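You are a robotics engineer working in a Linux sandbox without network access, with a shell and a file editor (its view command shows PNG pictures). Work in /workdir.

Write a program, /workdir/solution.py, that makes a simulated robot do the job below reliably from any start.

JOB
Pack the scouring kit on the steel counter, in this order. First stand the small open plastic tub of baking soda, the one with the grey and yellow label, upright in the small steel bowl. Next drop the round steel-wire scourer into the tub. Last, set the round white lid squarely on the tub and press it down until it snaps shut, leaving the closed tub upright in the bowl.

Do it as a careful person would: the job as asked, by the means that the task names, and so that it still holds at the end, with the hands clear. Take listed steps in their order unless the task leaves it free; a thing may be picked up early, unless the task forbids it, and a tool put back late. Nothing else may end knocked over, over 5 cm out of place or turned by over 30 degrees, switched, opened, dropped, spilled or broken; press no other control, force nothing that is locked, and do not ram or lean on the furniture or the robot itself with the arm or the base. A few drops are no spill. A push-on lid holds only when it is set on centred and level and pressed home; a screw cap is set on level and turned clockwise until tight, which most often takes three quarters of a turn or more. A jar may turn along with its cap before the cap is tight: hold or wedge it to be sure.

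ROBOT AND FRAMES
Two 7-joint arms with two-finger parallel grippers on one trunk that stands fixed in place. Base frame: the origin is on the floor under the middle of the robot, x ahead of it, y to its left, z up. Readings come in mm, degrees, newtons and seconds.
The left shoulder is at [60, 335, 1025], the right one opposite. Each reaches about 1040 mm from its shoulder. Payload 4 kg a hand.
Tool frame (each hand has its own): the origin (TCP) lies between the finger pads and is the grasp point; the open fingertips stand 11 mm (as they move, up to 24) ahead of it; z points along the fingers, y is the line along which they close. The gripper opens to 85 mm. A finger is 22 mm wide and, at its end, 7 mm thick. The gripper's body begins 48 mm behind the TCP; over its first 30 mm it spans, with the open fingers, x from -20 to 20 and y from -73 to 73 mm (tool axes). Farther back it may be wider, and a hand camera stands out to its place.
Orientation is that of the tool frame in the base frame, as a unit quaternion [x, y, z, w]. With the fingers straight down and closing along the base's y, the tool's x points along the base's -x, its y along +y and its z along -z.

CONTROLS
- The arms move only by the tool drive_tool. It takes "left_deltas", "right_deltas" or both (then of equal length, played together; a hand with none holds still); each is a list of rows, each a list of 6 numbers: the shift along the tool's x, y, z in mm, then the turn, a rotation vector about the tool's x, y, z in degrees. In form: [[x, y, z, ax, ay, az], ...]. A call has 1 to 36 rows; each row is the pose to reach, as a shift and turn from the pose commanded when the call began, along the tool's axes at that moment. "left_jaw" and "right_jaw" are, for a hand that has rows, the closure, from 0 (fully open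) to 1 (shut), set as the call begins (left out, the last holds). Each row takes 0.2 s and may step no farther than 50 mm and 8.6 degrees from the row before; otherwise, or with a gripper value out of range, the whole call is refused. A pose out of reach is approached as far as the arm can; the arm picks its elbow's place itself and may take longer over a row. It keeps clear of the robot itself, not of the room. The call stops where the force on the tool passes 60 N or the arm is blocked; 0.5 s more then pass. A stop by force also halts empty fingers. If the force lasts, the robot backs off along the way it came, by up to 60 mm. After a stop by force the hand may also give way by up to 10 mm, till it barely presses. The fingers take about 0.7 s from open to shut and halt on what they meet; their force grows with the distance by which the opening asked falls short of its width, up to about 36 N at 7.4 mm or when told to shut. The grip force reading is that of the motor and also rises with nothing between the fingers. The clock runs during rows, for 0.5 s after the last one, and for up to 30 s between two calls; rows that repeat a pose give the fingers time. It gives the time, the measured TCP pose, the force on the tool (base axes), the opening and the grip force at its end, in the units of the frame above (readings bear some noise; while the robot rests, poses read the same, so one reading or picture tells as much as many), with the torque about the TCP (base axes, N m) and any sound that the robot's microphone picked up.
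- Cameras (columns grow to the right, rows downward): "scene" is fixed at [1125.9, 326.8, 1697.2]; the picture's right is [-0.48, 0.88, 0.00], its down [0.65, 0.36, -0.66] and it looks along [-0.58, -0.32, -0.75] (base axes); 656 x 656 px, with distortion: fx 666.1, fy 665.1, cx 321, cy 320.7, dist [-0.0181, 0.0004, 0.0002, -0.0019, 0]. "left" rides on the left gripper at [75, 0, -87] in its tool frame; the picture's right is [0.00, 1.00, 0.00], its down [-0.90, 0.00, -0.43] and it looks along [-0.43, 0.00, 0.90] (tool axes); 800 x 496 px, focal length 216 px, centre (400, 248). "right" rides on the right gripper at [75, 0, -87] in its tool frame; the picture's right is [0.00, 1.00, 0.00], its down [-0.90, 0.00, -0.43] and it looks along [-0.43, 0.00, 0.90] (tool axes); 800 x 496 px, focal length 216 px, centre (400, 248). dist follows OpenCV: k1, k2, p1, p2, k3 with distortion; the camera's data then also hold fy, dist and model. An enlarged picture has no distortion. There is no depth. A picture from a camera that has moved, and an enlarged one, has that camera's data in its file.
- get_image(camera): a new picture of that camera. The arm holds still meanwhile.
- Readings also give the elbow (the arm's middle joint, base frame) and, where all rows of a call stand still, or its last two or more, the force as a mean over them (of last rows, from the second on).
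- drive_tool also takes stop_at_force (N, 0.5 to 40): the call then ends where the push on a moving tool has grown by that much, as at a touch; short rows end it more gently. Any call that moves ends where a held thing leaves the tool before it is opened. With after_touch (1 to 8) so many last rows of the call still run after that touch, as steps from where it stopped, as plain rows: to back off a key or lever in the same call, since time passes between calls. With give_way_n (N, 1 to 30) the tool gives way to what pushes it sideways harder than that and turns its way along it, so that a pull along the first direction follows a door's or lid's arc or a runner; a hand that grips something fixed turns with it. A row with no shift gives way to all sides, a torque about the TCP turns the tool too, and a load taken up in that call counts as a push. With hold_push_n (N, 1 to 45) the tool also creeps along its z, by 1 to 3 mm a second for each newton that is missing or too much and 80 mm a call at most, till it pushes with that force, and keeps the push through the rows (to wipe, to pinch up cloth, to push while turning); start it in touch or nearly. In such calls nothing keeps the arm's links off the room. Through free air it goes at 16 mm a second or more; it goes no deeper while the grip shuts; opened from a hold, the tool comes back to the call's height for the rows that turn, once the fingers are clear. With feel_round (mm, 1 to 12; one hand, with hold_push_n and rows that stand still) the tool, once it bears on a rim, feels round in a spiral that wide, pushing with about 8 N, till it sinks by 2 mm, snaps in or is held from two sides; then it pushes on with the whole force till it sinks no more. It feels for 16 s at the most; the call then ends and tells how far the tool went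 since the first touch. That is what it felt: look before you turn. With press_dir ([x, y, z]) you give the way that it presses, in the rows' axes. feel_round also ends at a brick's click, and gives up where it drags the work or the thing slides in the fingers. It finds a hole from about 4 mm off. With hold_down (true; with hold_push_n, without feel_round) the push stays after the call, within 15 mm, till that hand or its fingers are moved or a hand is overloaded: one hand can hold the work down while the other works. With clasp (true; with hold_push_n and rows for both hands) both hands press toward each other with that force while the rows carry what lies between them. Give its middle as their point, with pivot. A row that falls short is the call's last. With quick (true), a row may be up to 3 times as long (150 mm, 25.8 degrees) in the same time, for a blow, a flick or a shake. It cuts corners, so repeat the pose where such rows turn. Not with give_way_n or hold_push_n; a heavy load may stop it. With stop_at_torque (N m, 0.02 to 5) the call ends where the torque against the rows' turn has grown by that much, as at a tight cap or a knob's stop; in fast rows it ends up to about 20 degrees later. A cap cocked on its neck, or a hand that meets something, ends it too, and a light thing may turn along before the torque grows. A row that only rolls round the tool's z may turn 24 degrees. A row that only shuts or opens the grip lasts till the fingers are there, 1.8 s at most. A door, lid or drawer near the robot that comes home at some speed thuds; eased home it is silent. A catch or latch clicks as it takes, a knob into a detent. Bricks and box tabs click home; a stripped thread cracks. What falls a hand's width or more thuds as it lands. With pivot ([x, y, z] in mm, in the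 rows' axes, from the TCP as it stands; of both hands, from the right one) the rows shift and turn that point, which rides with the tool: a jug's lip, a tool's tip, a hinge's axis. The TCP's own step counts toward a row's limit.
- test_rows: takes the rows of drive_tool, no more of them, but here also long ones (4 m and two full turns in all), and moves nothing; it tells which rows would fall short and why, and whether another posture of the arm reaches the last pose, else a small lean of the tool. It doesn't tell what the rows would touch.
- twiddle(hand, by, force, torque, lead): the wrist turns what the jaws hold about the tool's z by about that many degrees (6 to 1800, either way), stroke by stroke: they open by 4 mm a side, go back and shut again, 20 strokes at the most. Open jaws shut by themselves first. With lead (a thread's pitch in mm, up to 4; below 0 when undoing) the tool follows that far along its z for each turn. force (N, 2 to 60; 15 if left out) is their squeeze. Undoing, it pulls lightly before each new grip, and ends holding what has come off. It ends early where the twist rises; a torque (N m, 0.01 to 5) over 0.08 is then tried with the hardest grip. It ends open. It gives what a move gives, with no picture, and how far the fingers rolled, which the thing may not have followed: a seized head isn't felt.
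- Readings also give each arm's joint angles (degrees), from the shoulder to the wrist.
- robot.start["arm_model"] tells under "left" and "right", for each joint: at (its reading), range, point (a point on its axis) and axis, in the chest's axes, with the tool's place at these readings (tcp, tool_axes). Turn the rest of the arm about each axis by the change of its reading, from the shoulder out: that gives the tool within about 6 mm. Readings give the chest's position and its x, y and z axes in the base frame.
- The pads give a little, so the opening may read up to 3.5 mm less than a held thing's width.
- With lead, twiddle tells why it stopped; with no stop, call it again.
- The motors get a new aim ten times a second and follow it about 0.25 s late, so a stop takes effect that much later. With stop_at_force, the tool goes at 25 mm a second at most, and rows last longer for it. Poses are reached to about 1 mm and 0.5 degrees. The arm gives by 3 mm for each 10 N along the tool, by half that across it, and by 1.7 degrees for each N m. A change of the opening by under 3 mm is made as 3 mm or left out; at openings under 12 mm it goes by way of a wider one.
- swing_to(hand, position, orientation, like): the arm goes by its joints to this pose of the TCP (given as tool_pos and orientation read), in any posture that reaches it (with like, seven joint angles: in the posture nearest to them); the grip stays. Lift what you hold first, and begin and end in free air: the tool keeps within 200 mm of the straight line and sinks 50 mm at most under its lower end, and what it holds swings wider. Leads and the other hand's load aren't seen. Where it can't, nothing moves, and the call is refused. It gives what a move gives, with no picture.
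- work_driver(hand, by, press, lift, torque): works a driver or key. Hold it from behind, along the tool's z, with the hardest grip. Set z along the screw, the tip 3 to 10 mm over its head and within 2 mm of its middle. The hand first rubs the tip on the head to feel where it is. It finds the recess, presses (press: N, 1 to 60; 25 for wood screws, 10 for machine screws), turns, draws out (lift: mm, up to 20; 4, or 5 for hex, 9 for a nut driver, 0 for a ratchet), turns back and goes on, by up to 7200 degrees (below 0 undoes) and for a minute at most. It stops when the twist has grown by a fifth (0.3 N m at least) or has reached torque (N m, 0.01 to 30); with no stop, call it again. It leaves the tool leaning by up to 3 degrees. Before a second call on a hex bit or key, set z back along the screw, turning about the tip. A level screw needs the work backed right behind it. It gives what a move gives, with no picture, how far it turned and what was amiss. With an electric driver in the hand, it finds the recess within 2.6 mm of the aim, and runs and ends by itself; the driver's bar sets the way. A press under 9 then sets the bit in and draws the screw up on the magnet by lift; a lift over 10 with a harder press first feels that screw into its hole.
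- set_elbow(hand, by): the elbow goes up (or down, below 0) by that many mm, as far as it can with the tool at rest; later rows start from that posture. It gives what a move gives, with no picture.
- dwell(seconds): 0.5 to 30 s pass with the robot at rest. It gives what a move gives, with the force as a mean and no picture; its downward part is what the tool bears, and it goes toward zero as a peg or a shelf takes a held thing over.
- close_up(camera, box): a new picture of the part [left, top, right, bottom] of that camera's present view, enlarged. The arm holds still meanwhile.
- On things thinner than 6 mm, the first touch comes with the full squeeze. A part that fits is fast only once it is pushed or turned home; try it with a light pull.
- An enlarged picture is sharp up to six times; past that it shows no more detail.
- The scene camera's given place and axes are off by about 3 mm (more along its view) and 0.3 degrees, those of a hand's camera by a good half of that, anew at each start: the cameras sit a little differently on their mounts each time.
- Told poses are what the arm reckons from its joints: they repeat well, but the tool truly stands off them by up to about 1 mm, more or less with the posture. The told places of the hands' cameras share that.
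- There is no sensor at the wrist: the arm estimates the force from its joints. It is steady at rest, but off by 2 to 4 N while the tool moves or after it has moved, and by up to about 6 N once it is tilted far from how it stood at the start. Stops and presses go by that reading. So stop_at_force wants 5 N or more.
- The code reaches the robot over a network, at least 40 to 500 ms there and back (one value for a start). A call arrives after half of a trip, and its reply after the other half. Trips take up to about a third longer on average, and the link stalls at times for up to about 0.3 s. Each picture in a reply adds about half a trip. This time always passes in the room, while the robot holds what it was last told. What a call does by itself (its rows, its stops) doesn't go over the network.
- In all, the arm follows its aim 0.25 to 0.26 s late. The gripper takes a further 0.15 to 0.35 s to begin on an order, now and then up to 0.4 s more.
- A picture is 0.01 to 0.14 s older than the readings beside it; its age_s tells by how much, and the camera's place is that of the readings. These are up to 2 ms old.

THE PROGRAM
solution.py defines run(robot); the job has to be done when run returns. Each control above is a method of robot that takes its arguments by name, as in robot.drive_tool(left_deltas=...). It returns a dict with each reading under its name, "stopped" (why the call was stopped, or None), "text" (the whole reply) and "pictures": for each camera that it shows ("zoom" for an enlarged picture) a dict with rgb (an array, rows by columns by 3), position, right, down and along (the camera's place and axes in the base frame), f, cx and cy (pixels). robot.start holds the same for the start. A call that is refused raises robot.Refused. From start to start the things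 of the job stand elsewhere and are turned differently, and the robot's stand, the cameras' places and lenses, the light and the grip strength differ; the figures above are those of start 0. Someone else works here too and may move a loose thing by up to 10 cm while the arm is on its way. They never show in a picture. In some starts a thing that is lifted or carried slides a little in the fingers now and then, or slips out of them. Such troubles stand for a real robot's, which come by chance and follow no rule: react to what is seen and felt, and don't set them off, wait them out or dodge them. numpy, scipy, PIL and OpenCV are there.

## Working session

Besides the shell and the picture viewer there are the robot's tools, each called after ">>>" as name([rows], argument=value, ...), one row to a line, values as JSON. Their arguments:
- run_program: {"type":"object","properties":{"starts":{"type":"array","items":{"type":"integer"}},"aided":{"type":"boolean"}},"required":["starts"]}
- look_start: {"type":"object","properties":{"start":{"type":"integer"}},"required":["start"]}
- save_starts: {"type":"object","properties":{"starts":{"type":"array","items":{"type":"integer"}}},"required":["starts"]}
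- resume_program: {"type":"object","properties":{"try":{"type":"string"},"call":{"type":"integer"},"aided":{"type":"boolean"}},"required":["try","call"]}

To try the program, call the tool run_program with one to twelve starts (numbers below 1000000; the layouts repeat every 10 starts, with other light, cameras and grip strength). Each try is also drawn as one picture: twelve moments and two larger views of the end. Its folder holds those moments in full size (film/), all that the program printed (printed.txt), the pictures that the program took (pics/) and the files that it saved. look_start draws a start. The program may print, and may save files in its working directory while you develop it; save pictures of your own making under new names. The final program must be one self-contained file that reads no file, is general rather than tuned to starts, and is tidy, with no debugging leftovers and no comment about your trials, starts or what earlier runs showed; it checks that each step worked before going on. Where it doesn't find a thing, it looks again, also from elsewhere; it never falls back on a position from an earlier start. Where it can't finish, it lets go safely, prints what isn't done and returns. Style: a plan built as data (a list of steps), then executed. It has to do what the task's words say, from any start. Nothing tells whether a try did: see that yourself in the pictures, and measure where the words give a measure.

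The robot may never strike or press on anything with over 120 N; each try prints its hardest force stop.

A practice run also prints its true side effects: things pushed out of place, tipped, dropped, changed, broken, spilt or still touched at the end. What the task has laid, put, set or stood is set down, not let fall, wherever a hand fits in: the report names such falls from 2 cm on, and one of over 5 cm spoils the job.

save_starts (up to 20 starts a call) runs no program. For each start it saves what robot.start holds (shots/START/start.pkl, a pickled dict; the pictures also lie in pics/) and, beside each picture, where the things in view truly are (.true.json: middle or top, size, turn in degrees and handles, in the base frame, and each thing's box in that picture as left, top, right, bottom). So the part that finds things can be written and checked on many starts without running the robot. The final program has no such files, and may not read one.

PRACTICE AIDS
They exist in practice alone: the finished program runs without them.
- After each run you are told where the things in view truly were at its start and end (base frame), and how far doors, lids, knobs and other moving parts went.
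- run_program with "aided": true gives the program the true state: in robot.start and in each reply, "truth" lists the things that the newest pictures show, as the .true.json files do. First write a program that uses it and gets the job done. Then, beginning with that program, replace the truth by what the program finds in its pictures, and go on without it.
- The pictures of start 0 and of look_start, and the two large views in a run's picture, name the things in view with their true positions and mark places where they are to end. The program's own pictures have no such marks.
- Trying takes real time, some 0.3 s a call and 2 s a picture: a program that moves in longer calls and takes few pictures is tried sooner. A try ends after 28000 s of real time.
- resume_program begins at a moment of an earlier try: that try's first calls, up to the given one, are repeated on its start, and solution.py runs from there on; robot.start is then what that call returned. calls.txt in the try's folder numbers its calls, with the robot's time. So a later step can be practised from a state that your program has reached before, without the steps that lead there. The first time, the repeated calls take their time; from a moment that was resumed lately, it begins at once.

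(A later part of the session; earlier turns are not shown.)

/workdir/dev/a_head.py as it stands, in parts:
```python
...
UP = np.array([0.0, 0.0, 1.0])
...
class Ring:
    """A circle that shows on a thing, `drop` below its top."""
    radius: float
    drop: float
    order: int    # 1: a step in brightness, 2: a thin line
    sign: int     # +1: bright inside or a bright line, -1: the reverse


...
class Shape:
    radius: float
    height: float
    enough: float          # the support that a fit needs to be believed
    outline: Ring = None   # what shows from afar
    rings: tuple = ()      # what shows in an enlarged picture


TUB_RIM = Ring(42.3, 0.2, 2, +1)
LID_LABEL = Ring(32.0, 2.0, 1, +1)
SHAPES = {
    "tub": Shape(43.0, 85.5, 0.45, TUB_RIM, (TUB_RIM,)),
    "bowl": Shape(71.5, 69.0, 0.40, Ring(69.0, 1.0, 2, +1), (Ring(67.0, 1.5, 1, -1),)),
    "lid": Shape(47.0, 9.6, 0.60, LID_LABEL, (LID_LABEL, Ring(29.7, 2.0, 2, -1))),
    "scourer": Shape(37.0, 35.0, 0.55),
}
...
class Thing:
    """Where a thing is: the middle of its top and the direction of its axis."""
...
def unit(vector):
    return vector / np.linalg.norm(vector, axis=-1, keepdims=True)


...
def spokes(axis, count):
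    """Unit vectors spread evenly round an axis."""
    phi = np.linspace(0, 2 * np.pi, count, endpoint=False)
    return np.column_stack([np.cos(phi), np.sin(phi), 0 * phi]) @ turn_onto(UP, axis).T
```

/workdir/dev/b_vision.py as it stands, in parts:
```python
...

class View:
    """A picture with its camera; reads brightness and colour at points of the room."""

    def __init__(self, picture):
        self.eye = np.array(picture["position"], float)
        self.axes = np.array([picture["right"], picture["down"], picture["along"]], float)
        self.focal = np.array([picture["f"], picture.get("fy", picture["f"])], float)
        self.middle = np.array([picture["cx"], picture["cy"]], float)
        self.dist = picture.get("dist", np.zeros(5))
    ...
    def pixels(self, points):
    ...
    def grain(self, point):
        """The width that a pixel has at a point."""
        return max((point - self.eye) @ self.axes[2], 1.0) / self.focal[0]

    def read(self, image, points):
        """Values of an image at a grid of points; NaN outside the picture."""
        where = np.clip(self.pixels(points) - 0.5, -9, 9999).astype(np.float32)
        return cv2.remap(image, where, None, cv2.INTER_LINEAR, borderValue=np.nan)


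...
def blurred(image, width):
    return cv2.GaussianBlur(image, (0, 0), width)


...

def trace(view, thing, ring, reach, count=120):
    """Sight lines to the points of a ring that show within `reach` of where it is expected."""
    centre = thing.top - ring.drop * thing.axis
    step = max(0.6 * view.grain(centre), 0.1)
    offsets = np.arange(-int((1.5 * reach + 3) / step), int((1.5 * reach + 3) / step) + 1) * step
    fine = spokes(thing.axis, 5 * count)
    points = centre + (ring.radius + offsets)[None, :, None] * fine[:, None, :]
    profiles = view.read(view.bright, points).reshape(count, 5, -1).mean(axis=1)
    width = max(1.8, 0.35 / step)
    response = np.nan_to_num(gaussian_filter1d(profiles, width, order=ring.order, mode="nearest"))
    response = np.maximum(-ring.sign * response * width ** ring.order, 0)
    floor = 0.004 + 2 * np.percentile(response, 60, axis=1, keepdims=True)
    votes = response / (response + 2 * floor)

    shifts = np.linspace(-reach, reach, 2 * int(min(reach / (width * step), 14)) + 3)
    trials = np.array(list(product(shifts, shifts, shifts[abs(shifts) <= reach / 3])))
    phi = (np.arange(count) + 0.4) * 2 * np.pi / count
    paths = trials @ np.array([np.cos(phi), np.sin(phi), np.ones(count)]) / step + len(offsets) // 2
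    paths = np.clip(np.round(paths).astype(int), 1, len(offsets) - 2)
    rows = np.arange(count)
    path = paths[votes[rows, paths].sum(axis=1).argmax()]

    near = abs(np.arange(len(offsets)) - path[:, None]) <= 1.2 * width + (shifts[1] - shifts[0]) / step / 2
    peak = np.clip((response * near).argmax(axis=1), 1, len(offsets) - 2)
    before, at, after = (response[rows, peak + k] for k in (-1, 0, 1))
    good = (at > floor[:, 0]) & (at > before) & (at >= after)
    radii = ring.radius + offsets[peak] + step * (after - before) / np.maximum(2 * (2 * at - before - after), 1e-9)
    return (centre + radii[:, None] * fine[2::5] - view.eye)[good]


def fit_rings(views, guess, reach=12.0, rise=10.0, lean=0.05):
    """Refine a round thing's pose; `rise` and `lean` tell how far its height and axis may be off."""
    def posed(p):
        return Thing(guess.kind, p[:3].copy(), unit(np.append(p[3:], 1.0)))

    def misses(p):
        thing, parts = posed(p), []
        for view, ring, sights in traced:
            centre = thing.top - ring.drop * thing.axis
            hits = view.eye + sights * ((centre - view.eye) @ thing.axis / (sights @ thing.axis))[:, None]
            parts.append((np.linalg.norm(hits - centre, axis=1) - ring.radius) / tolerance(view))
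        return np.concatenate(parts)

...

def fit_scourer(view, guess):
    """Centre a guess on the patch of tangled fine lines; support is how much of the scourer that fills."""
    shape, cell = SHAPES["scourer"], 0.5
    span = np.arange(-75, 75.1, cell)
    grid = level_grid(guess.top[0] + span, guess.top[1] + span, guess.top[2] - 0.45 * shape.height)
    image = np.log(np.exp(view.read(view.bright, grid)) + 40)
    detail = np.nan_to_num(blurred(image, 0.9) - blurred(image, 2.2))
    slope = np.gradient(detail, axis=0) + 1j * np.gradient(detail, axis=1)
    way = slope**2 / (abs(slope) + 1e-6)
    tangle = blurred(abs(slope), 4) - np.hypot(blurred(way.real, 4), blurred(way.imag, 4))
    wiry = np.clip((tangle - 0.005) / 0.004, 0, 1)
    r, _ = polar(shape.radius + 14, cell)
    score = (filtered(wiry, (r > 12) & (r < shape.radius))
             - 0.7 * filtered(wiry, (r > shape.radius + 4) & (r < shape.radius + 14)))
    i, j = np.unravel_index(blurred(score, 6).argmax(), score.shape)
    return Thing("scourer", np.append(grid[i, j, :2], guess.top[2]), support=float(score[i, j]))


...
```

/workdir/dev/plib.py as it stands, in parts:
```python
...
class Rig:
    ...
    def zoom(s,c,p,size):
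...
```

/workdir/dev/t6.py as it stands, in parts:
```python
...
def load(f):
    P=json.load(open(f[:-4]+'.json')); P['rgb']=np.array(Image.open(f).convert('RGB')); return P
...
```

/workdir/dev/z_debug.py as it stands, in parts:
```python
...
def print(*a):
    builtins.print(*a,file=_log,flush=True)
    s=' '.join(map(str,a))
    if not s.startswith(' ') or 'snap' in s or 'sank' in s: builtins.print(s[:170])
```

```bash
cd /workdir/dev; cat q2.py t8.py; cat t9.py; ls ../runs; cat ../runs/020_start*/log.txt | head -30; ls ../runs/020_start*/pics | head -40
```

```text
import pickle
def run(robot):
    job=Job(robot); job.ground=804.; out={}
    for arm in job.arms: job.park(arm,LOOKOUTS[0])
    for c in job.cameras.values(): c.picture()
    raw=[]; call=job.link.call
    def keep(control,**a):
        r=call(control,**a)
        if control=='close_up': raw.append(dict(pic=r['pictures']['zoom'],hand=a['camera'],pos=job.arm.position,axes=job.arm.axes,w=job.arm.width,tag=tag,truth={k:dict(v) for k,v in TRUTH.items()}))
        return r
    job.link.call=keep
    for arm,kind in zip(job.arms,('lid','tub')):
        if kind not in TRUTH: kind='tub'
        for kind in (('lid','tub') if arm.hand=='left' and 'lid' in TRUTH else ('tub','bowl')):
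            th=job.things[kind]=Thing(kind,np.array([*TRUTH[kind]['centre'][:2],804+SHAPES[kind].height]))
            st=None
            for tilt in (50,42,58):
                st=st or best_stance(arm,tilt,1,GRIPS['scourer'],th.top+30*UP,EMPTY_LOOKS,[],804.,np.arange(-90.,90,7.5))[1]
            if not st: continue
            job.stance=st
            for look,h in (((-75,0),165),((-40,0),150),((-130,60),200)):
                p=at_height(st.point(th.top,*look),804+h)
                if not st.reaches(p): continue
                arm.move(p,st.axes); tag=kind; job.cameras[arm.hand].close_up(th)
            tag='pads'; job.link.call('close_up',camera=arm.hand,box=[280,245,520,394])
        job.withdraw(); job.park(arm,REST)
    pickle.dump(raw,open('cal.pkl','wb'))
import pickle,glob,time
exec(open('dev/a_head.py').read()+open('dev/b_vision.py').read())
np.set_printoptions(precision=2,suppress=True,linewidth=170)
rows=[]
for d in sorted(glob.glob('runs/021_*')):
    raw=pickle.load(open(d+'/cal.pkl','rb'))
    for h in HANDS:
        es=[mount_error(View(r['pic']),r['pos'],r['axes']) for r in raw if r['tag']=='pads' and r['hand']==h]
        if not es: continue
        t=es[0][0]; print(d[-1],h,*[f'{e} {s:.2f}' for e,s in es])
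        for r in raw:
            if r['hand']==h and r['tag']!='pads':
                k=r['tag']; V=View(r['pic']); V.eye=V.eye+r['axes']@t
                top=np.array([*r['truth'][k]['centre'][:2],804+SHAPES[k].height]); f=fit_rings([V],Thing(k,top),rise=30)
                if f.support>.6: rows.append((k,r['axes'],top-V.eye,f.top-top,t))
A=[];b=[];K=['tub','bowl','lid']
for k,R,v,e,t in rows:
    a=np.zeros((3,9)); a[:,:3]=R; a[:,3+K.index(k)]=v/100; a[2,6+K.index(k)]=1; A.append(a); b.append(e)
A=np.vstack(A); b=np.concatenate(b); x=np.linalg.lstsq(A,b,rcond=None)[0]
print(len(rows),'t0',x[:3],'scale %',x[3:6],'dz',x[6:]); res=(b-A@x).reshape(-1,3)
print('raw rms',np.sqrt(np.mean([(e-R@t)**2 for k,R,v,e,t in rows],axis=0)),'pad rms',np.sqrt((b.reshape(-1,3)**2).mean(0)),'fit rms',np.sqrt((res**2).mean(0)),'max',abs(res).max(0))
for k in K: print(k,np.sqrt((res[[r[0]==k for r in rows]]**2).mean(0)))
import pickle,glob,time
exec(open('dev/a_head.py').read()+open('dev/b_vision.py').read())
np.set_printoptions(precision=2,suppress=True,linewidth=170)
for d in sorted(glob.glob('runs/021_*'))[:2]:
    raw=pickle.load(open(d+'/cal.pkl','rb'))
    for r in raw:
        if r['tag']=='pads':
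            V=View(r['pic']); print(r['hand'],(V.eye-r['pos'])@r['axes'],(V.axes@r['axes']).ravel()*100,r['w'],r['pic']['cx'],r['pic']['cy'],r['pic']['f'],r['pic']['age_s'])
print(r['pic']['position'],repr(r['pic']['right'][0]))
# powder ring: radius/depth
for d in sorted(glob.glob('runs/021_*')):
    raw=pickle.load(open(d+'/cal.pkl','rb')); o=[]
    for r in raw:
        if r['tag']!='tub': continue
        V=View(r['pic']); top=np.array([*r['truth']['tub']['centre'][:2],889.5]); f=fit_rings([V],Thing('tub',top),rise=30)
        B=V.bright; V.bright=V.tan; best=None
        for drop in (28,32,36):
            s=trace(V,f,Ring(41,drop,1,1),4.0); 
            if best is None or len(s)>len(best): best=s
        def res(p):
            c=f.top-p[1]*UP; h=V.eye+best*((c-V.eye)[2]/best[:,2])[:,None]; return np.linalg.norm(h-c,axis=1)-p[0]
        q=least_squares(res,[41,32],loss='cauchy',f_scale=.2); o.append(f'{q.x} {np.sum(abs(res(q.x))<.4)}')
    print(d[-1],*o[:6])
002_start16
003_start0
004_start0
005_start0
006_start0
007_start0
008_start0
009_start0
010_start0
011_start0
012_start0
013_start0
014_start0
014_start1
015_start0
015_start1
015_start2
015_start3
015_start4
015_start5
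015_start6
015_start7
015_start8
015_start9
016_start0
017_start0
018_start0
019_start1
019_start2
019_start3
019_start4
019_start5
020_start0
021_start1
021_start2
021_start3
021_start4
021_start5
021_start7
021_start8
021_start9
   [7] see tub x1 sup 1.00 at [ 787.2 -155.1  848. ] lean [0. 0.] err [ 0.2 -1.1  1. ] true tilt 0 
   [10] see tub x1 sup 1.00 at [ 787.5 -154.4  847.9] lean [0.  0.1] err [ 0.5 -0.4  0.9] true tilt 0 
   [12] see tub x1 sup 0.95 at [ 789.2 -154.8  847.9] lean [-2.3  0.2] err [1.2 0.2 0.9] true tilt 0 
az 0 yaw -62.0 seat ahead -8.2 across 0.6 lean 2.3 w 85.1 F [0.0, -2.4, 0.8] [788.0, -155.0, 847.0]
   [16] see tub x1 sup 0.69 at [ 789.2 -155.8  847.6] lean [-2.3  0.2] err [ 1.2 -0.8  0.6] true tilt 0 
   [19] see tub x1 sup 0.67 at [ 789.1 -154.7  847.8] lean [-2.3  0.2] err [1.1 0.3 0.8] true tilt 0 
   [21] see tub x1 sup 0.91 at [ 789.8 -154.9  847.9] lean [-2.3  0.1] err [1.8 0.1 0.9] true tilt 0 
az 4 yaw -62.0 seat ahead -7.2 across -0.5 lean 2.3 w 85.1 F [-0.1, -1.4, 1.0] [788.0, -155.0, 847.0]
   [25] see tub x1 sup 0.70 at [ 789.  -156.4  847.7] lean [-2.3  0.1] err [ 2.  -0.4  0.7] true tilt 0 
   [28] see tub x1 sup 0.68 at [ 788.8 -155.9  847.9] lean [-2.3  0.1] err [1.8 0.1 0.9] true tilt 0 
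   [30] see tub x1 sup 0.94 at [ 788.9 -155.9  848. ] lean [-2.5 -0.2] err [0.9 0.1 1. ] true tilt 0 
az 8 yaw -61.0 seat ahead -7.9 across -0.1 lean 2.5 w 85.1 F [1.1, -1.5, 1.2] [788.0, -156.0, 847.0]
   [34] see tub x1 sup 0.80 at [ 787.7 -156.6  847.5] lean [-2.5 -0.2] err [-0.3 -0.6  0.5] true tilt 0 
   [37] see tub x1 sup 0.45 at [ 788.6 -155.6  844.8] lean [-2.5 -0.2] err [ 0.6  0.4 -2.2] true tilt 0 
   [39] see tub x1 sup 0.95 at [ 788.  -156.3  846.4] lean [-2.2 -0.4] err [-0.  -0.3 -0.6] true tilt 0 
az 12 yaw -61.0 seat ahead -8.1 across -0.4 lean 2.2 w 85.1 F [-2.0, -2.0, 1.7] [788.0, -156.0, 847.0]
   [43] see tub x1 sup 0.66 at [ 788.6 -157.   846.4] lean [-2.2 -0.4] err [ 0.6 -1.  -0.6] true tilt 0 
   [46] see tub x1 sup 0.47 at [ 789.  -154.8  844.3] lean [-2.1 -0.4] err [ 1.   1.2 -2.7] true tilt 0 
   [48] see tub x1 sup 0.93 at [ 788.8 -156.4  846.4] lean [-2.2 -0.4] err [ 0.8 -0.4 -0.6] true tilt 0 
az 16 yaw -62.0 seat ahead -7.5 across -0.5 lean 2.3 w 85.1 F [-0.9, -1.8, 1.4] [788.0, -156.0, 847.0]
   [52] see tub x1 sup 0.82 at [ 788.3 -157.5  847.8] lean [-2.2 -0.4] err [ 0.3 -1.5  0.8] true tilt 0 
   [55] see tub x1 sup 0.73 at [ 788.4 -156.6  845.8] lean [-2.2 -0.4] err [ 0.4 -0.6 -1.2] true tilt 0 
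   [57] see tub x1 sup 0.97 at [ 790.3 -156.5  846.5] lean [-1.8 -0.5] err [ 0.3 -0.5 -0.5] true tilt 0 
az 20 yaw -64.0 seat ahead -6.1 across 0.1 lean 1.9 w 85.1 F [-0.8, -2.0, 1.8] [790.0, -156.0, 847.0]
   [61] see tub x1 sup 0.72 at [ 790.  -157.7  846.8] lean [-1.8 -0.4] err [ 1.  -0.7 -0.2] true tilt 0 
   [64] see tub x1 sup 0.65 at [ 789.1 -157.1  846.2] lean [-1.7 -0.4] err [ 0.1 -0.1 -0.8] true tilt 0 
   [66] see tub x1 sup 0.97 at [ 791.4 -157.3  846.6] lean [-1.7 -0.7] err [ 0.4 -0.3 -0.4] true tilt 0 
az 24 yaw -65.0 seat ahead -6.0 across 0.3 lean 1.8 w 85.1 F [0.1, -2.1, 1.9] [791.0, -157.0, 847.0]
grip 83.5 31.6
   [70] see tub x1 sup 0.93 at [ 791.2 -156.2  890.6] lean [-0.9 -2.3] err [ 1.2 -0.2  0.6] true tilt 2 
000_left.json
000_left.png
000_right.json
000_right.png
000_scene.json
000_scene.png
005_left.json
005_left.png
006_right.json
006_right.png
007_scene.json
007_scene.png
009_zoom.json
009_zoom.png
013_zoom.json
013_zoom.png
016_zoom.json
016_zoom.png
021_zoom.json
021_zoom.png
024_zoom.json
024_zoom.png
027_zoom.json
027_zoom.png
032_zoom.json
032_zoom.png
035_zoom.json
035_zoom.png
038_zoom.json
038_zoom.png
043_zoom.json
043_zoom.png
046_zoom.json
046_zoom.png
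049_zoom.json
049_zoom.png
054_zoom.json
054_zoom.png
057_zoom.json
057_zoom.png
```

View /workdir/start0/pics/000_scene.png

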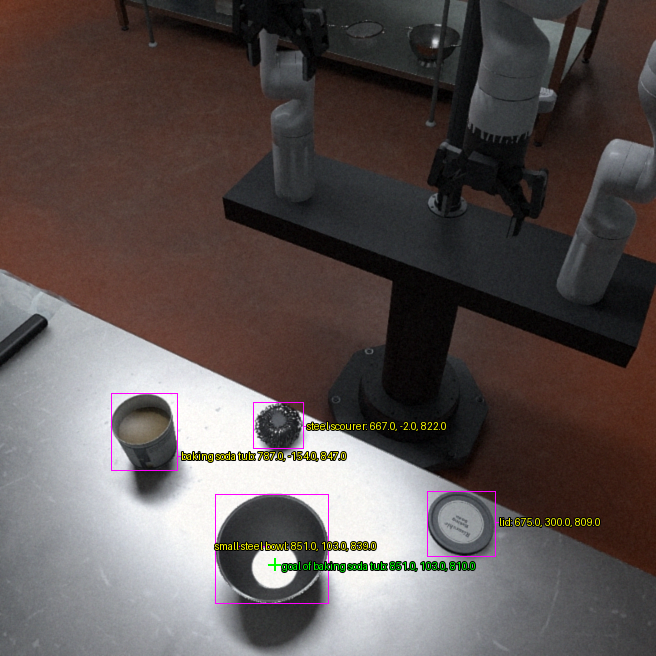

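```bash
cd /workdir/runs; ls 019_start2; for d in 018_start0 019_start2 019_start4 019_start5; do echo == $d; f=$d/log.txt; [ -f $f ] || f=$d/printed.txt; grep -v "see bowl" $f | cut -c1-150 | head -34; done | head -130
```

```text
calls.txt
film
film.png
log.txt
pics
printed.txt
solution.py
== 018_start0
   [6] see tub x1 sup 0.82 at [ 792.7 -146.8  860.5] lean [-0. -0.] err [ 5.7  7.2 13.5] true tilt 0 
   [8] see lid x1 sup 1.00 at [673.9 301.5 809.6] lean [ 0. -0.] err [-1.1  1.5  0.6] true tilt 0 
   [9] see scourer x1 sup 0.68 at [660.   -7.  815.5] lean [0. 0.] err [-7.  -5.  -6.5] true tilt 0 
 [10] stance ('tub', 'bowl') left -33.75 42 1 ground 798.0 joints [  6. -22.  -7. 114.   7.  51. -16.]
   [15] see tub x1 sup 1.00 at [ 787.8 -155.6  848.3] lean [ 0. -0.] err [ 0.8 -1.6  1.3] true tilt 0 
   [15] see tub x1 sup 1.00 at [ 787.7 -155.6  848.3] lean [ 0. -0.] err [ 0.7 -1.6  1.3] true tilt 0 
   [20] see tub x1 sup 0.36 at [ 793.7 -144.9  853.4] lean [ 0. -0.] err [-17.3 -77.9   6.4] true tilt 0 
Trying again to stand the tub in the bowl: the tub is not where it was.
   [28] see tub x1 sup 0.82 at [816.5 -61.  860.6] lean [-0. -0.] err [ 5.5  6.  13.6] true tilt 0 
 [29] stance ('tub', 'bowl') left -33.75 42 1 ground 798.0 joints [  8. -22.  -6. 114.   8.  51. -17.]
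   [33] see tub x1 sup 1.00 at [811.8 -69.2 848. ] lean [ 0. -0.] err [ 0.8 -2.2  1. ] true tilt 0 
   [33] see tub x1 sup 1.00 at [811.8 -69.2 848. ] lean [ 0. -0.] err [ 0.8 -2.2  1. ] true tilt 0 
   [38] see tub x1 sup 0.78 at [811.6 -69.4 848.5] lean [ 0. -0.] err [ 0.6 -2.4  1.5] true tilt 0 
   [42] see tub x1 sup 0.75 at [811.6 -75.6 930.6] lean [0.2 3.3] err [ 0.6 -2.6  1.6] true tilt 3 
     load [  3.5 -37.2   8.9] w 6.9 gf 35.7
   [47] see tub x1 sup 0.76 at [833.6 242.6 926.9] lean [-3.   3.6] err [ 0.6 -2.4  1.9] true tilt 4 
     load [  0.5 -37.9  13.8] w 5.9 gf 34.7
 [47] stance ('bowl',) left -15.0 42 1 ground 798.0 joints [ -4.  42. -19.  75.  17.  23.  -4.]
   [50] see tub x1 sup 0.73 at [852.4 102.5 868.2] lean [ 1.2 -0.6] err [ 1.4 -1.5  1.2] true tilt 1 
     load [  1.8 -37.9  14.5] w 5.9 gf 34.7
   [52] stop [831.8, 67.4, 905.7] F [-1.2, 0.0, -1.7] w 5.9 34.1 the force on the tool changed by as much 
   [60] see tub x1 sup 1.00 at [851.1 101.8 855.1] lean [0.4 0.4] err [ 0.1 -1.2  2.1] true tilt 0 
   [60] see tub x1 sup 1.00 at [851.1 101.8 855.1] lean [0.4 0.4] err [ 0.1 -1.2  2.1] true tilt 0 
Done: stand the tub in the bowl.
 [61] stance ('scourer', 'tub') left -33.75 42 1 ground 798.0 joints [ 11.  34. -10.  87.  22.  18. -21.]
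   [65] see scourer x1 sup 0.84 at [671.   -6.5 815.5] lean [0. 0.] err [ 4.  -4.5 -6.5] true tilt 0 
   [65] see scourer x1 sup 0.84 at [671.   -6.5 815.5] lean [0. 0.] err [ 4.  -4.5 -6.5] true tilt 0 
   [68] see scourer x1 sup 0.62 at [671.   -4.  815.5] lean [0. 0.] err [ 4.  -2.  -6.5] true tilt 0 
   [69] stop [668.1, -4.1, 820.0] F [-0.3, 0.1, 0.4] w 85.1 0.2 the force on the tool changed by as much 
   [74] see scourer x1 sup 0.71 at [670.4  -8.  945.8] lean [0. 0.] err [ 1.4 -3.   3.8] true tilt None 960.0
     load [6.3 2.  0.4] w 53.1 gf 3.7
   [76] see tub x1 sup 1.00 at [851.  101.9 855. ] lean [0.3 0.4] err [ 0.  -1.1  2. ] true tilt 0 
   [76] see tub x1 sup 1.00 at [851.  101.9 855. ] lean [0.3 0.4] err [ 0.  -1.1  2. ] true tilt 0 
   [77] see scourer x1 sup 0.60 at [743.5 129.3 946.5] lean [0. 0.] err [ 1.5 -1.7  3.5] true tilt None 960.0
== 019_start2
   [6] see tub x1 sup 1.00 at [793.6  -8.8 850.2] lean [-0. -0.] err [-3.4  0.2  3.2] true tilt 0 
   [8] see lid x1 sup 1.00 at [543.8 298.8 809.3] lean [-0. -0.] err [ 4.8 -1.2  0.3] true tilt 0 
   [9] see scourer x1 sup 0.99 at [ 541.  -328.5  815.5] lean [0. 0.] err [ 1.   0.5 -6.5] true tilt 0 
 [10] stance ('tub', 'bowl') left -33.75 42 1 ground 807.4 joints [  6. -22.  -6. 114.   7.  51. -15.]
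   [14] see tub x1 sup 0.99 at [799.4 -12.  849.6] lean [ 0. -0.] err [ 2.4 -3.   2.6] true tilt 0 
   [19] see tub x1 sup 0.79 at [799.1 -12.1 849.5] lean [ 0. -0.] err [ 2.1 -3.1  2.5] true tilt 0 
   [22] stop [771.3, -43.1, 984.5] F [-0.6, -1.5, 0.0] w 0.0 30.1 the held thing left the tool; the comman 
   [23] see tub x1 sup 0.23 at [802.1 -16.4 945.1] lean [4.3 1.9] err [ 65.1  87.6 100.1] true tilt 85 
Trying again to stand the tub in the bowl: the tub is not where it was.
   [28] see tub x1 sup 0.09 at [ 683.5 -163.7  855. ] lean [ 0. -0.] err [-52.5 -58.7  11. ] true tilt 86 
   [29] see tub x1 sup 0.15 at [ 692.3 -177.3  852.8] lean [ 0. -0.] err [-43.7 -72.3   8.8] true tilt 86 
   [30] see tub x1 sup 0.25 at [ 664.7 -164.7  863.9] lean [-0.  0.] err [-71.3 -59.7  19.9] true tilt 86 
   [31] see tub x1 sup 0.10 at [ 549.7 -399.6  838.1] lean [ 0. -0.] err [-186.3 -294.6   -5.9] true tilt 86 
   [32] see tub x1 sup 0.12 at [ 573.8 -360.2  850.6] lean [-0.  0.] err [-162.2 -255.2    6.6] true tilt 86 
   [33] see tub x1 sup 0.20 at [ 563.1 -359.1  859. ] lean [-0. -0.] err [-172.9 -254.1   15. ] true tilt 86 
   [34] see tub x1 sup 0.11 at [ 738.1 -143.3  836.3] lean [ 0. -0.] err [  2.1 -38.3  -7.7] true tilt 86 
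   [35] see tub x1 sup 0.30 at [ 743.7 -135.9  863.7] lean [0. 0.] err [  7.7 -30.9  19.7] true tilt 86 
   [36] see tub x1 sup 0.06 at [ 760.4 -125.9  847.1] lean [-0.  0.] err [ 24.4 -20.9   3.1] true tilt 86 
   [43] see tub x1 sup 0.23 at [ 701.2 -135.5  831.9] lean [-0.  0.] err [-34.8 -30.5 -12.1] true tilt 86 
   [44] see tub x1 sup 0.11 at [ 690.5 -165.   860.4] lean [ 0. -0.] err [-45.5 -60.   16.4] true tilt 86 
   [45] see tub x1 sup 0.12 at [ 680.8 -142.5  855. ] lean [ 0. -0.] err [-55.2 -37.5  11. ] true tilt 86 
   [46] see tub x1 sup 0.08 at [ 760.2 -120.   843.5] lean [0. 0.] err [ 24.2 -15.   -0.5] true tilt 86 
   [47] see tub x1 sup 0.23 at [ 740.  -126.9  857.8] lean [ 0. -0.] err [  4.  -21.9  13.8] true tilt 86 
   [48] see tub x1 sup 0.00 at [ 765.5 -171.8  850.2] lean [0. 0.] err [ 29.5 -66.8   6.2] true tilt 86 
   [49] see tub x1 sup 0.17 at [ 706.3 -122.3  850.8] lean [-0. -0.] err [-29.7 -17.3   6.8] true tilt 86 
   [50] see tub x1 sup 0.10 at [650.4 -36.7 856.4] lean [-0. -0.] err [-85.6  68.3  12.4] true tilt 86 
   [51] see tub x1 sup 0.12 at [668.1 -25.9 861. ] lean [0. 0.] err [-67.9  79.1  17. ] true tilt 86 
   [57] see tub x1 sup 0.33 at [ 705.9 -158.6  849.4] lean [ 0. -0.] err [-30.1 -53.6   5.4] true tilt 86 
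   [58] see tub x1 sup 0.03 at [ 629.6 -210.5  851.5] lean [ 0. -0.] err [-106.4 -105.5    7.5] true tilt 86 
   [59] see tub x1 sup 0.22 at [ 694.4 -193.1  834.5] lean [-0.  0.] err [-41.6 -88.1  -9.5] true tilt 86 
   [60] see tub x1 sup 0.33 at [ 722.1 -137.2  844.8] lean [0. 0.] err [-13.9 -32.2   0.8] true tilt 86 
   [61] see tub x1 sup 0.19 at [ 728.9 -155.5  858.8] lean [0. 0.] err [ -7.1 -50.5  14.8] true tilt 86 
   [62] see tub x1 sup 0.08 at [ 710.3 -153.5  849.3] lean [-0.  0.] err [-25.7 -48.5   5.3] true tilt 86 
   [63] see tub x1 sup 0.21 at [ 726.  -147.2  872.1] lean [ 0. -0.] err [-10.  -42.2  28.1] true tilt 86 
== 019_start4
   [6] see tub x1 sup 1.00 at [691.9  85.8 843.8] lean [ 0. -0.] err [-1.1  0.8 -3.2] true tilt 0 
   [8] see lid x1 sup 1.00 at [685.6 251.  804.2] lean [ 0. -0.]
   [9] see scourer x1 sup 0.85 at [ 823.5 -187.5  815.5] lean [0. 0.] err [-0.5 -1.5 -6.5] true tilt 0 
 [10] stance ('tub', 'bowl') left -11.25 42 1 ground 801.1 joints [  6. -22.  -6. 114.   7.  51. -15.]
   [14] see tub x1 sup 1.00 at [693.6  84.3 847.2] lean [ 0.1 -0. ] err [ 0.6 -0.7  0.2] true tilt 0 
   [18] stop [678.7, 43.6, 906.9] F [-0.9, 1.4, 1.6] w 30.0 0.5 the force on the tool changed by as much 
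Trying again to stand the tub in the bowl: the left hand was stopped: stopped in row 8 (left hand): the force on the tool changed by as much as was as
 [19] stance ('tub', 'bowl') left -11.25 42 1 ground 801.1 joints [ 20.  34. -15.  92.  58.  24. -67.]
   [23] see tub x1 sup 0.06 at [684.6  91.  849.8] lean [ 0.1 -0. ] err [31.6 79.   2.8] true tilt 0 
   [25] see tub x1 sup 0.04 at [683.7  91.1 848.9] lean [ 0.1 -0. ] err [30.7 79.1  1.9] true tilt 0 
   [27] see tub x1 sup 0.04 at [691.   87.7 847.8] lean [ 0.1 -0. ] err [38.  75.7  0.8] true tilt 0 
   [29] see tub x1 sup 0.11 at [704.8  87.6 853. ] lean [ 0.1 -0. ] err [51.8 75.6  6. ] true tilt 0 
Trying again to stand the tub in the bowl: the tub is not where it was.
   [34] see tub x1 sup 0.94 at [653.8  11.9 846.5] lean [ 0. -0.] err [ 0.8 -0.1 -0.5] true tilt 0 
 [34] stance ('tub', 'bowl') left -33.75 42 1 ground 801.1 joints [ 10.  24. -11. 110.  62.  10. -65.]
   [38] see tub x1 sup 1.00 at [653.3  10.7 847.1] lean [ 0.1 -0. ] err [ 0.3 -1.3  0.1] true tilt 0 
   [43] see tub x1 sup 0.81 at [653.7  10.6 847.2] lean [ 0.1 -0. ] err [ 0.7 -1.4  0.2] true tilt 0 
   [46] stop [625.7, -19.4, 981.5] F [-0.1, 0.9, 1.5] w 0.0 35.4 the held thing left the tool; the comman 
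   [47] see tub x1 sup 0.12 at [617.4   9.8 937. ] lean [0.2 3.6] err [-30.6  90.8  90. ] true tilt 0 
Trying again to stand the tub in the bowl: the tub is not where it was.
   [52] see tub x1 sup 0.82 at [648.6 -81.  847.3] lean [0. 0.] err [ 0.6 -1.   0.3] true tilt 0 
 [52] stance ('tub', 'bowl') left -33.75 42 1 ground 801.1 joints [  7.  34. -36.  96.  58.  21. -46.]
   [56] see tub x1 sup 0.99 at [648.3 -81.  847. ] lean [ 0. -0.] err [ 0.3 -1.   0. ] true tilt 0 
   [61] see tub x1 sup 0.78 at [648.6 -81.6 847.7] lean [ 0.1 -0. ] err [ 0.6 -1.6  0.7] true tilt 0 
   [65] see tub x1 sup 0.76 at [648.  -85.9 932.5] lean [0. 3.] err [ 1.  -1.9  1.5] true tilt 3 
     load [  2.3 -38.5   8.6] w 6.8 gf 43.6
   [66] stop [675.0, 117.1, 981.4] F [-1.3, 0.4, 2.0] w 0.0 35.5 the held thing left the tool; the comman 
Trying again to stand the tub in the bowl: the left hand was stopped: stopped in row 11 (left hand): the held thing left the tool; the commanded pose 
   [68] see tub x1 sup 0.15 at [692.8 154.6 931.7] lean [-2.1  4. ] err [ 86.8 166.6  87.7] true tilt 86 
   [72] see tub x1 sup 0.09 at [553.  -86.9 831.3] lean [-0.  0.] err [-53.  -74.9 -12.7] true tilt 86 
   [73] see tub x1 sup 0.19 at [573.  -83.6 845.1] lean [0. 0.] err [-33.  -71.6   1.1] true tilt 86 
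   [74] see tub x1 sup 0.35 at [ 533.8 -104.4  874.7] lean [-0. -0.] err [-72.2 -92.4  30.7] true tilt 86 
   [75] see tub x1 sup 0.11 at [577.3 -64.1 841.2] lean [-0. -0.] err [-28.7 -52.1  -2.8] true tilt 86 
   [76] see tub x1 sup 0.23 at [594.2 -47.8 860.2] lean [-0.  0.] err [-11.8 -35.8  16.2] true tilt 86 
== 019_start5
   [6] see tub x1 sup 1.00 at [617.2  -0.7 849.1] lean [0. 0.] err [-2.8 -0.7  2.1] true tilt 0 
   [8] see lid x1 sup 1.00 at [667.2 198.1 808.4] lean [-0.  0.] err [-0.8 -1.9 -0.6] true tilt 0 
   [9] see scourer x1 sup 0.81 at [ 766.  -476.   815.5] lean [0. 0.] err [ 4.  -1.  -6.5] true tilt 0 
 [10] stance ('tub', 'bowl') right 33.75 42 1 ground 803.6 joints [  7. -22.  -6. 114.   8.  51. -16.]
   [14] see tub x1 sup 0.94 at [620.8   1.9 845.2] lean [0. 0.] err [ 0.8  1.9 -1.8] true tilt 0 
   [19] see tub x1 sup 0.81 at [621.3   1.7 845.8] lean [0. 0.] err [ 1.3  1.7 -1.2] true tilt 0 
   [23] see tub x1 sup 0.72 at [625.7   0.4 936.2] lean [-2.2  2.1] err [ 1.7  1.4 -0.8] true tilt 3 
     load [  3.5 -39.4   9.7] w 7.3 gf 44.3
   [28] see tub x1 sup 0.75 at [657.6  57.5 937.3] lean [-2.6  3.7] err [2.6 0.5 0.3] true tilt 3 
     load [  3.7 -39.7   8. ] w 7.3 gf 43.7
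 [28] stance ('bowl',) right 22.5 42 1 ground 803.6 joints [ 34.  32.   1.  89.  22.  18. -29.]
   [31] see tub x1 sup 0.68 at [763.6 -32.1 864.7] lean [ 1.1 -0.6] err [ 1.6  0.9 -1.3] true tilt 2 
     load [  4.2 -39.5   9.6] w 7.3 gf 44.0
   [33] stop [770.7, -75.3, 896.9] F [-1.7, 1.8, -1.3] w 7.3 43.9 the force on the tool changed by as much 
   [41] see tub x1 sup 1.00 at [762.8 -34.5 852.2] lean [ 1.  -0.5] err [ 0.8  1.5 -0.8] true tilt 1 
Done: stand the tub in the bowl.
 [42] stance ('scourer', 'tub') right -11.25 42 1 ground 803.6 joints [ 18.  27.  -7. 100.  17.  12. -16.]
   [46] see scourer x1 sup 0.99 at [ 764.  -474.   821.1] lean [0. 0.] err [ 2.   1.  -0.9] true tilt 0 
   [49] see scourer x1 sup 0.19 at [ 734.  -403.5  821.1] lean [0. 0.] err [58.  72.5 -0.9] true tilt 0 
Trying again to drop the scourer into the tub: the scourer is not where it was.
   [54] see scourer x1 sup 0.54 at [ 685.5 -476.   821.1] lean [0. 0.] err [ 9.5  0.  -0.9] true tilt 0 
   [55] see scourer x1 sup 0.77 at [ 681.  -474.   821.1] lean [0. 0.] err [ 5.   2.  -0.9] true tilt 0 
 [55] stance ('scourer', 'tub') right -11.25 42 1 ground 803.6 joints [-16.  36.  -8.  87.  14.  16. -11.]
   [59] see scourer x1 sup 0.98 at [ 678.5 -475.   821.1] lean [0. 0.] err [ 2.5  1.  -0.9] true tilt 0 
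```

```bash
cd /workdir && python3 - <<'EOF'
import re
a=open('dev/a_head.py').read()
a=a.replace('''    order: int    # 1: a step in brightness, 2: a thin line
    sign: int     # +1: bright inside or a bright line, -1: the reverse
''','''    order: int    # 1: a step, 2: a thin line
    sign: int     # +1: more inside or on the line than around it, -1: less
    shade: str = "bright"
''')
a=a.replace('''    rings: tuple = ()      # what shows in an enlarged picture
''','''    rings: tuple = ()      # what shows in an enlarged picture
    inner: tuple = ()      # what may show deep inside
''')
a=a.replace('''LID_LABEL = Ring''','''POWDER = Ring(39.25, 28.5, 1, +1, "tan")
LID_LABEL = Ring''')
a=a.replace('''TUB_RIM, (TUB_RIM,)),''','''TUB_RIM, (TUB_RIM,), (POWDER,)),''')
open('dev/a_head.py','w').write(a)

b=open('dev/b_vision.py').read()
b=b.replace('''    def read(self, image, points):''','''    def meet(self, sights, point, normal):
        """Where sight lines meet a plane."""
        return self.eye + sights * ((point - self.eye) @ normal / (sights @ normal))[..., None]

    def read(self, image, points):''')
b=b.replace('''view.read(view.bright, points).reshape(count, 5, -1)''','''view.read(getattr(view, ring.shade), points).reshape(count, 5, -1)''')
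b=b.replace('''    return (centre + radii[:, None] * fine[2::5] - view.eye)[good]
''','''    sights = centre + radii[:, None] * fine[2::5] - view.eye
    return sights[good & through_mouth(view, thing, sights)] if ring in SHAPES[thing.kind].inner else sights[good]
''')
b=b.replace('''def trace(view''','''def through_mouth(view, thing, sights):
    """Which sight lines pass in through a thing's open top."""
    passes = view.meet(sights, thing.top, thing.axis)
    return np.linalg.norm(passes - thing.top, axis=-1) < SHAPES[thing.kind].radius - 4


def trace(view''')
old=b[b.index('    def misses(p):'):b.index('def fit_scourer')]
new='''    def misses(p, traces):
        thing, parts = posed(p), []
        for view, ring, sights in traces:
            centre = thing.top - ring.drop * thing.axis
            radii = np.linalg.norm(view.meet(sights, centre, thing.axis) - centre, axis=1)
            parts.append((radii - ring.radius) / (shape.blur + 0.5 * view.grain(guess.top)))
        return np.concatenate(parts)

    def softened(p, traces):
        m = misses(p, traces)
        return np.concatenate([m / np.sqrt(1 + m * m / 2), (p[2:] - start[2:]) / slack])

    shape = SHAPES[guess.kind]
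    pose = start = np.append(guess.top, guess.axis[:2] / guess.axis[2])
    slack = np.array([rise, np.radians(lean), np.radians(lean)])
    for span, rings in ((reach, shape.rings[:1]), (2.5, shape.rings[:1]), (1.0, shape.rings + shape.inner)):
        traces = [(view, ring, trace(view, posed(pose), ring, span + ring.drop * slack[1]))
                  for view in views for ring in rings]
        pose = least_squares(softened, pose, x_scale=[1, 1, 1, 0.02, 0.02], args=(traces,)).x
    traces = [(view, ring, sights) for view, ring, sights in traces if ring in shape.rings]
    return replace(posed(pose), support=float(np.sum(abs(misses(pose, traces)) < 1.5) / (SPOKES * len(traces))))


def bare_powder(view, tub):
    """The share of the powder's surface in sight that nothing covers."""
    radii = np.arange(3.0, POWDER.radius - 2)
    points = tub.top - POWDER.drop * tub.axis + radii[:, None, None] * spokes(tub.axis, SPOKES)
    tan = view.read(blurred(view.tan, 1.5), points) > np.median(view.tan) + 0.12
    weights = radii[:, None] * through_mouth(view, tub, points - view.eye)
    return float((tan * weights).sum() / max(weights.sum(), 1.0))


'''
b=b.replace(old,new)
b=b.replace('def trace(view, thing, ring, reach, count=120):','def trace(view, thing, ring, reach):')
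t=b[b.index('def trace('):b.index('def fit_rings')]
b=b.replace(t,t.replace('count','SPOKES'))
b=b.replace('''class View:''','''SPOKES = 120     # directions in which a ring is looked for


class View:''')
open('dev/b_vision.py','w').write(b)
a=open('dev/a_head.py').read()
a=a.replace('''    inner: tuple = ()      # what may show deep inside
''','''    inner: tuple = ()      # what may show deep inside
    blur: float = 0.12     # how ill-defined the rings are
''').replace('''(Ring(67.0, 1.5, 1, -1),)),''','''(Ring(67.0, 1.5, 1, -1),), blur=0.3),''')
open('dev/a_head.py','w').write(a)
EOF
cat > dev/t10.py <<'EOF'
import pickle,glob,time
exec(open('dev/a_head.py').read()+open('dev/b_vision.py').read())
np.set_printoptions(precision=1,suppress=True,linewidth=170)
S=SHAPES['tub']; E={0:[],1:[]}; sh=[]
for d in sorted(glob.glob('runs/021_*')):
    raw=pickle.load(open(d+'/cal.pkl','rb'))
    for r in raw:
        if r['tag']!='tub': continue
        V=View(r['pic']); top=np.array([*r['truth']['tub']['centre'][:2],889.5])
        for m in (0,1):
            SHAPES['tub']=S if m else replace(S,inner=())
            f=fit_rings([V],Thing('tub',top,unit(np.array([.03,-.04,1]))),lean=5.); E[m].append(np.degrees(f.axis[:2]))
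        sh.append(bare_powder(V,f))
for m in E: e=np.array(E[m]); print(m,len(e),np.sqrt((e**2).mean(0)),abs(e).max(0))
print(np.round(sorted(sh),2))
EOF
python3 dev/t10.py; cat runs/019_start1/pics/$(ls runs/019_start1/pics | grep zoom.json | head -1)
```

```text
0 48 [0.5 0.4] [1.4 1.1]
1 48 [0.2 0.2] [0.5 0.5]
[1. 1. 1. 1. 1. 1. 1. 1. 1. 1. 1. 1. 1. 1. 1. 1. 1. 1. 1. 1. 1. 1. 1. 1. 1. 1. 1. 1. 1. 1. 1. 1. 1. 1. 1. 1. 1. 1. 1. 1. 1. 1. 1. 1. 1. 1. 1. 1.]
{"position": [405.6, -280.6, 1274.9], "right": [0.0036, -1.0, -0.0045], "down": [-0.9761, -0.0025, -0.2173], "along": [0.2173, 0.0051, -0.9761], "f": 1297.2, "cx": 1118.8, "cy": 1090.1, "age_s": 0.108}
```

```bash
cd /workdir && cat > dev/t11.py <<'EOF'
import glob,json,re,sys
from PIL import Image
exec(open('dev/a_head.py').read()+open('dev/b_vision.py').read())
np.set_printoptions(precision=1,suppress=True,linewidth=170)
B={0:(851,103),1:(534,158),3:(810,90),5:(763,-36)}
keep=[]
for d,s in (('018_start0',0),('019_start1',1),('019_start3',3),('019_start5',5)):
    o=[]
    for p in sorted(glob.glob(f'runs/{d}/pics/*zoom.png')):
        j=json.load(open(p[:-3]+'json')); j['rgb']=np.array(Image.open(p).convert('RGB')); V=View(j)
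        g=Thing('tub',np.array([*B[s],895.5])); px=V.pixels(g.top)
        if np.abs(px-V.size/2).max()>90 or V.grain(g.top)>.6: continue
        f=fit_rings([V],g,lean=5.)
        if f.support<.5: continue
        sc=fit_scourer(V,Thing('scourer',f.top-6*UP))
        o.append(f'{p[-12:-9]} sup{f.support:.2f} bare{bare_powder(V,f):.2f} wire{sc.support:.2f} lean{np.degrees(f.axis[:2])}')
    print(d,*o,sep='\n  ')
EOF
python3 dev/t11.py
```

```text
018_start0
  061 sup0.73 bare0.65 wire0.26 lean[ 1.2 -0.4]
  073 sup1.00 bare1.00 wire0.07 lean[0.2 0.3]
  075 sup1.00 bare1.00 wire0.12 lean[0.2 0.3]
  093 sup1.00 bare1.00 wire0.22 lean[0.2 0.3]
  109 sup0.99 bare0.18 wire0.96 lean[0.5 0.4]
  130 sup0.99 bare0.10 wire0.80 lean[0.3 0.4]
  132 sup1.00 bare0.04 wire0.88 lean[0.3 0.1]
  161 sup0.97 bare0.10 wire0.81 lean[0.2 0.4]
  163 sup1.00 bare0.05 wire0.86 lean[0.2 0.1]
  167 sup0.53 bare0.00 wire0.32 lean[ 7.5 -3.1]
  177 sup0.70 bare0.00 wire0.24 lean[0.1 1.1]
019_start1
  068 sup0.71 bare0.63 wire0.26 lean[1.7 1.3]
  081 sup0.99 bare1.00 wire0.08 lean[1.1 0.2]
  082 sup0.98 bare1.00 wire0.07 lean[1.2 0.3]
  101 sup1.00 bare1.00 wire0.21 lean[1.1 0.3]
  112 sup0.74 bare0.21 wire0.36 lean[1. 0.]
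  119 sup0.96 bare0.61 wire0.51 lean[1.2 0.3]
  120 sup0.94 bare0.61 wire0.50 lean[1.2 0.3]
  129 sup0.91 bare0.57 wire0.51 lean[0.9 0.1]
  137 sup0.82 bare0.58 wire0.51 lean[ 1.7 -0.3]
  145 sup0.93 bare0.57 wire0.50 lean[ 1.8 -0.5]
  153 sup0.84 bare0.58 wire0.50 lean[ 1.7 -0.1]
  161 sup0.93 bare0.57 wire0.50 lean[ 1.7 -0.2]
019_start3
  054 sup0.61 bare0.64 wire0.28 lean[-2.5 -1. ]
  066 sup0.98 bare1.00 wire0.05 lean[-2.1 -0.9]
  067 sup0.99 bare1.00 wire0.04 lean[-2.1 -0.9]
  088 sup1.00 bare1.00 wire0.41 lean[-2.2 -1. ]
  099 sup0.75 bare0.26 wire0.46 lean[-2.7 -1.2]
  106 sup0.97 bare0.64 wire0.55 lean[-2.1 -1.1]
  107 sup0.96 bare0.63 wire0.54 lean[-2.1 -1.1]
  122 sup0.78 bare0.60 wire0.52 lean[-2.7 -1. ]
019_start5
  038 sup0.69 bare0.61 wire0.20 lean[ 1.1 -1.4]
  051 sup0.99 bare1.00 wire0.03 lean[ 0.8 -0.7]
  052 sup1.00 bare1.00 wire0.03 lean[ 0.9 -0.6]
  085 sup1.00 bare1.00 wire0.29 lean[ 0.8 -0.6]
  096 sup0.71 bare0.27 wire0.30 lean[ 0.7 -1. ]
  103 sup0.93 bare0.52 wire0.65 lean[ 0.9 -0.8]
  104 sup0.93 bare0.50 wire0.65 lean[ 0.8 -1. ]
  126 sup0.93 bare0.44 wire0.58 lean[ 0.6 -0.7]
  128 sup0.99 bare0.42 wire0.55 lean[ 0.7 -0.9]
  132 sup0.86 bare0.00 wire0.28 lean[ 0.2 -0.9]
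  142 sup0.51 bare0.00 wire0.26 lean[1.8 2.4]
```

```bash
cd /workdir && python3 - <<'EOF'
import pickle,glob,numpy as np
from scipy.spatial.transform import Rotation as R
np.set_printoptions(precision=2,suppress=True,linewidth=170)
for p in sorted(glob.glob('shots/*/start.pkl'))[:8]:
    s=pickle.load(open(p,'rb')); o=[]
    for h in ('left','right'):
        c=s['pictures'][h]; A=R.from_quat(s[h+'_orientation']).as_matrix()
        o+= [(np.array(c['position'])-s[h+'_tool_pos'])@A, np.array(c['along'])@A*100, c['f']]
    print(p,*o)
EOF
python3 dev/t9.py 2>/dev/null | head -7 | cut -c1-120; sed -n 1,14p runs/019_start5/calls.txt | cut -c1-150
```

```text
shots/0/start.pkl [ 74.3  -0.3 -87.1] [-43.02  -0.07  90.28] 215.7 [ 75.1    0.15 -87.3 ] [-42.93  -0.05  90.31] 215.7
shots/1/start.pkl [ 76.   -0.2 -87.7] [-43.09   0.15  90.23] 215.7 [ 75.1   0.  -87.2] [-43.08   0.15  90.25] 215.7
shots/10/start.pkl [ 75.83   0.23 -87.15] [-43.04   0.1   90.27] 215.7 [ 75.3    0.05 -87.4 ] [-43.18   0.16  90.19] 215.7
shots/11/start.pkl [ 74.62   0.65 -87.45] [-42.94  -0.1   90.32] 215.7 [ 74.9   0.1 -87.1] [-42.95  -0.07  90.31] 215.7
shots/12/start.pkl [ 74.6   0.9 -87.6] [-43.05  -0.05  90.26] 215.7 [ 75.1   0.  -87.3] [-43.1    0.1   90.23] 215.7
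shots/13/start.pkl [ 74.7   -0.25 -87.4 ] [-43.17   0.12  90.2 ] 215.7 [ 74.93  -0.15 -87.45] [-43.05   0.07  90.26] 215.7
shots/14/start.pkl [ 75.1   0.3 -87.3] [-43.17   0.14  90.2 ] 215.7 [ 75.2  -0.2 -87.5] [-43.21   0.16  90.18] 215.7
shots/15/start.pkl [ 73.92  -0.1  -87.65] [-42.96   0.    90.31] 215.7 [ 74.83  -0.05 -87.15] [-42.99   0.05  90.29] 215.7
left [ 74.72   0.47 -88.15] [ -0.13 100.     0.07 -90.27  -0.09 -43.02 -43.02  -0.12  90.28] 85.0 400.0 10.0 717.9 0.095
left [ 73.84   0.26 -86.96] [ -0.08 100.     0.06 -90.25  -0.06 -43.08 -43.08  -0.1   90.25] 85.0 400.0 10.0 717.9 0.082
right [ 75.35   0.54 -87.02] [ -0.2  100.     0.04 -90.27  -0.17 -43.03 -43.02  -0.12  90.27] 85.0 400.0 10.0 717.9 0.07
right [ 75.14   0.   -87.08] [ -0.17 100.     0.04 -90.25  -0.14 -43.06 -43.06  -0.1   90.26] 85.0 400.0 10.0 717.9 0.08
left [ 76.11   1.2  -86.77] [ -0.16  99.99   0.17 -90.39  -0.07 -42.78 -42.77  -0.22  90.38] 85.1 400.0 10.0 717.9 0.038
left [ 75.89   1.29 -86.39] [ -0.1  100.     0.16 -90.3   -0.02 -42.97 -42.98  -0.19  90.3 ] 85.1 400.0 10.0 717.9 0.041
right [ 74.75   0.34 -86.97] [  0.09 100.    -0.04 -90.33   0.08 -42.89 -42.9    0.07  90.34] 85.1 400.0 10.0 717.9 0.03
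1 8.9 s swing_to
2 17.6 s swing_to
3 17.8 s get_image
4 18.0 s get_image
5 18.3 s get_image
6 21.5 s close_up
7 21.9 s close_up
8 22.3 s close_up
9 22.8 s close_up
10 26.3 s swing_to
11 27.2 s drive_tool
12 28.2 s drive_tool
13 31.9 s drive_tool
14 32.0 s close_up
```

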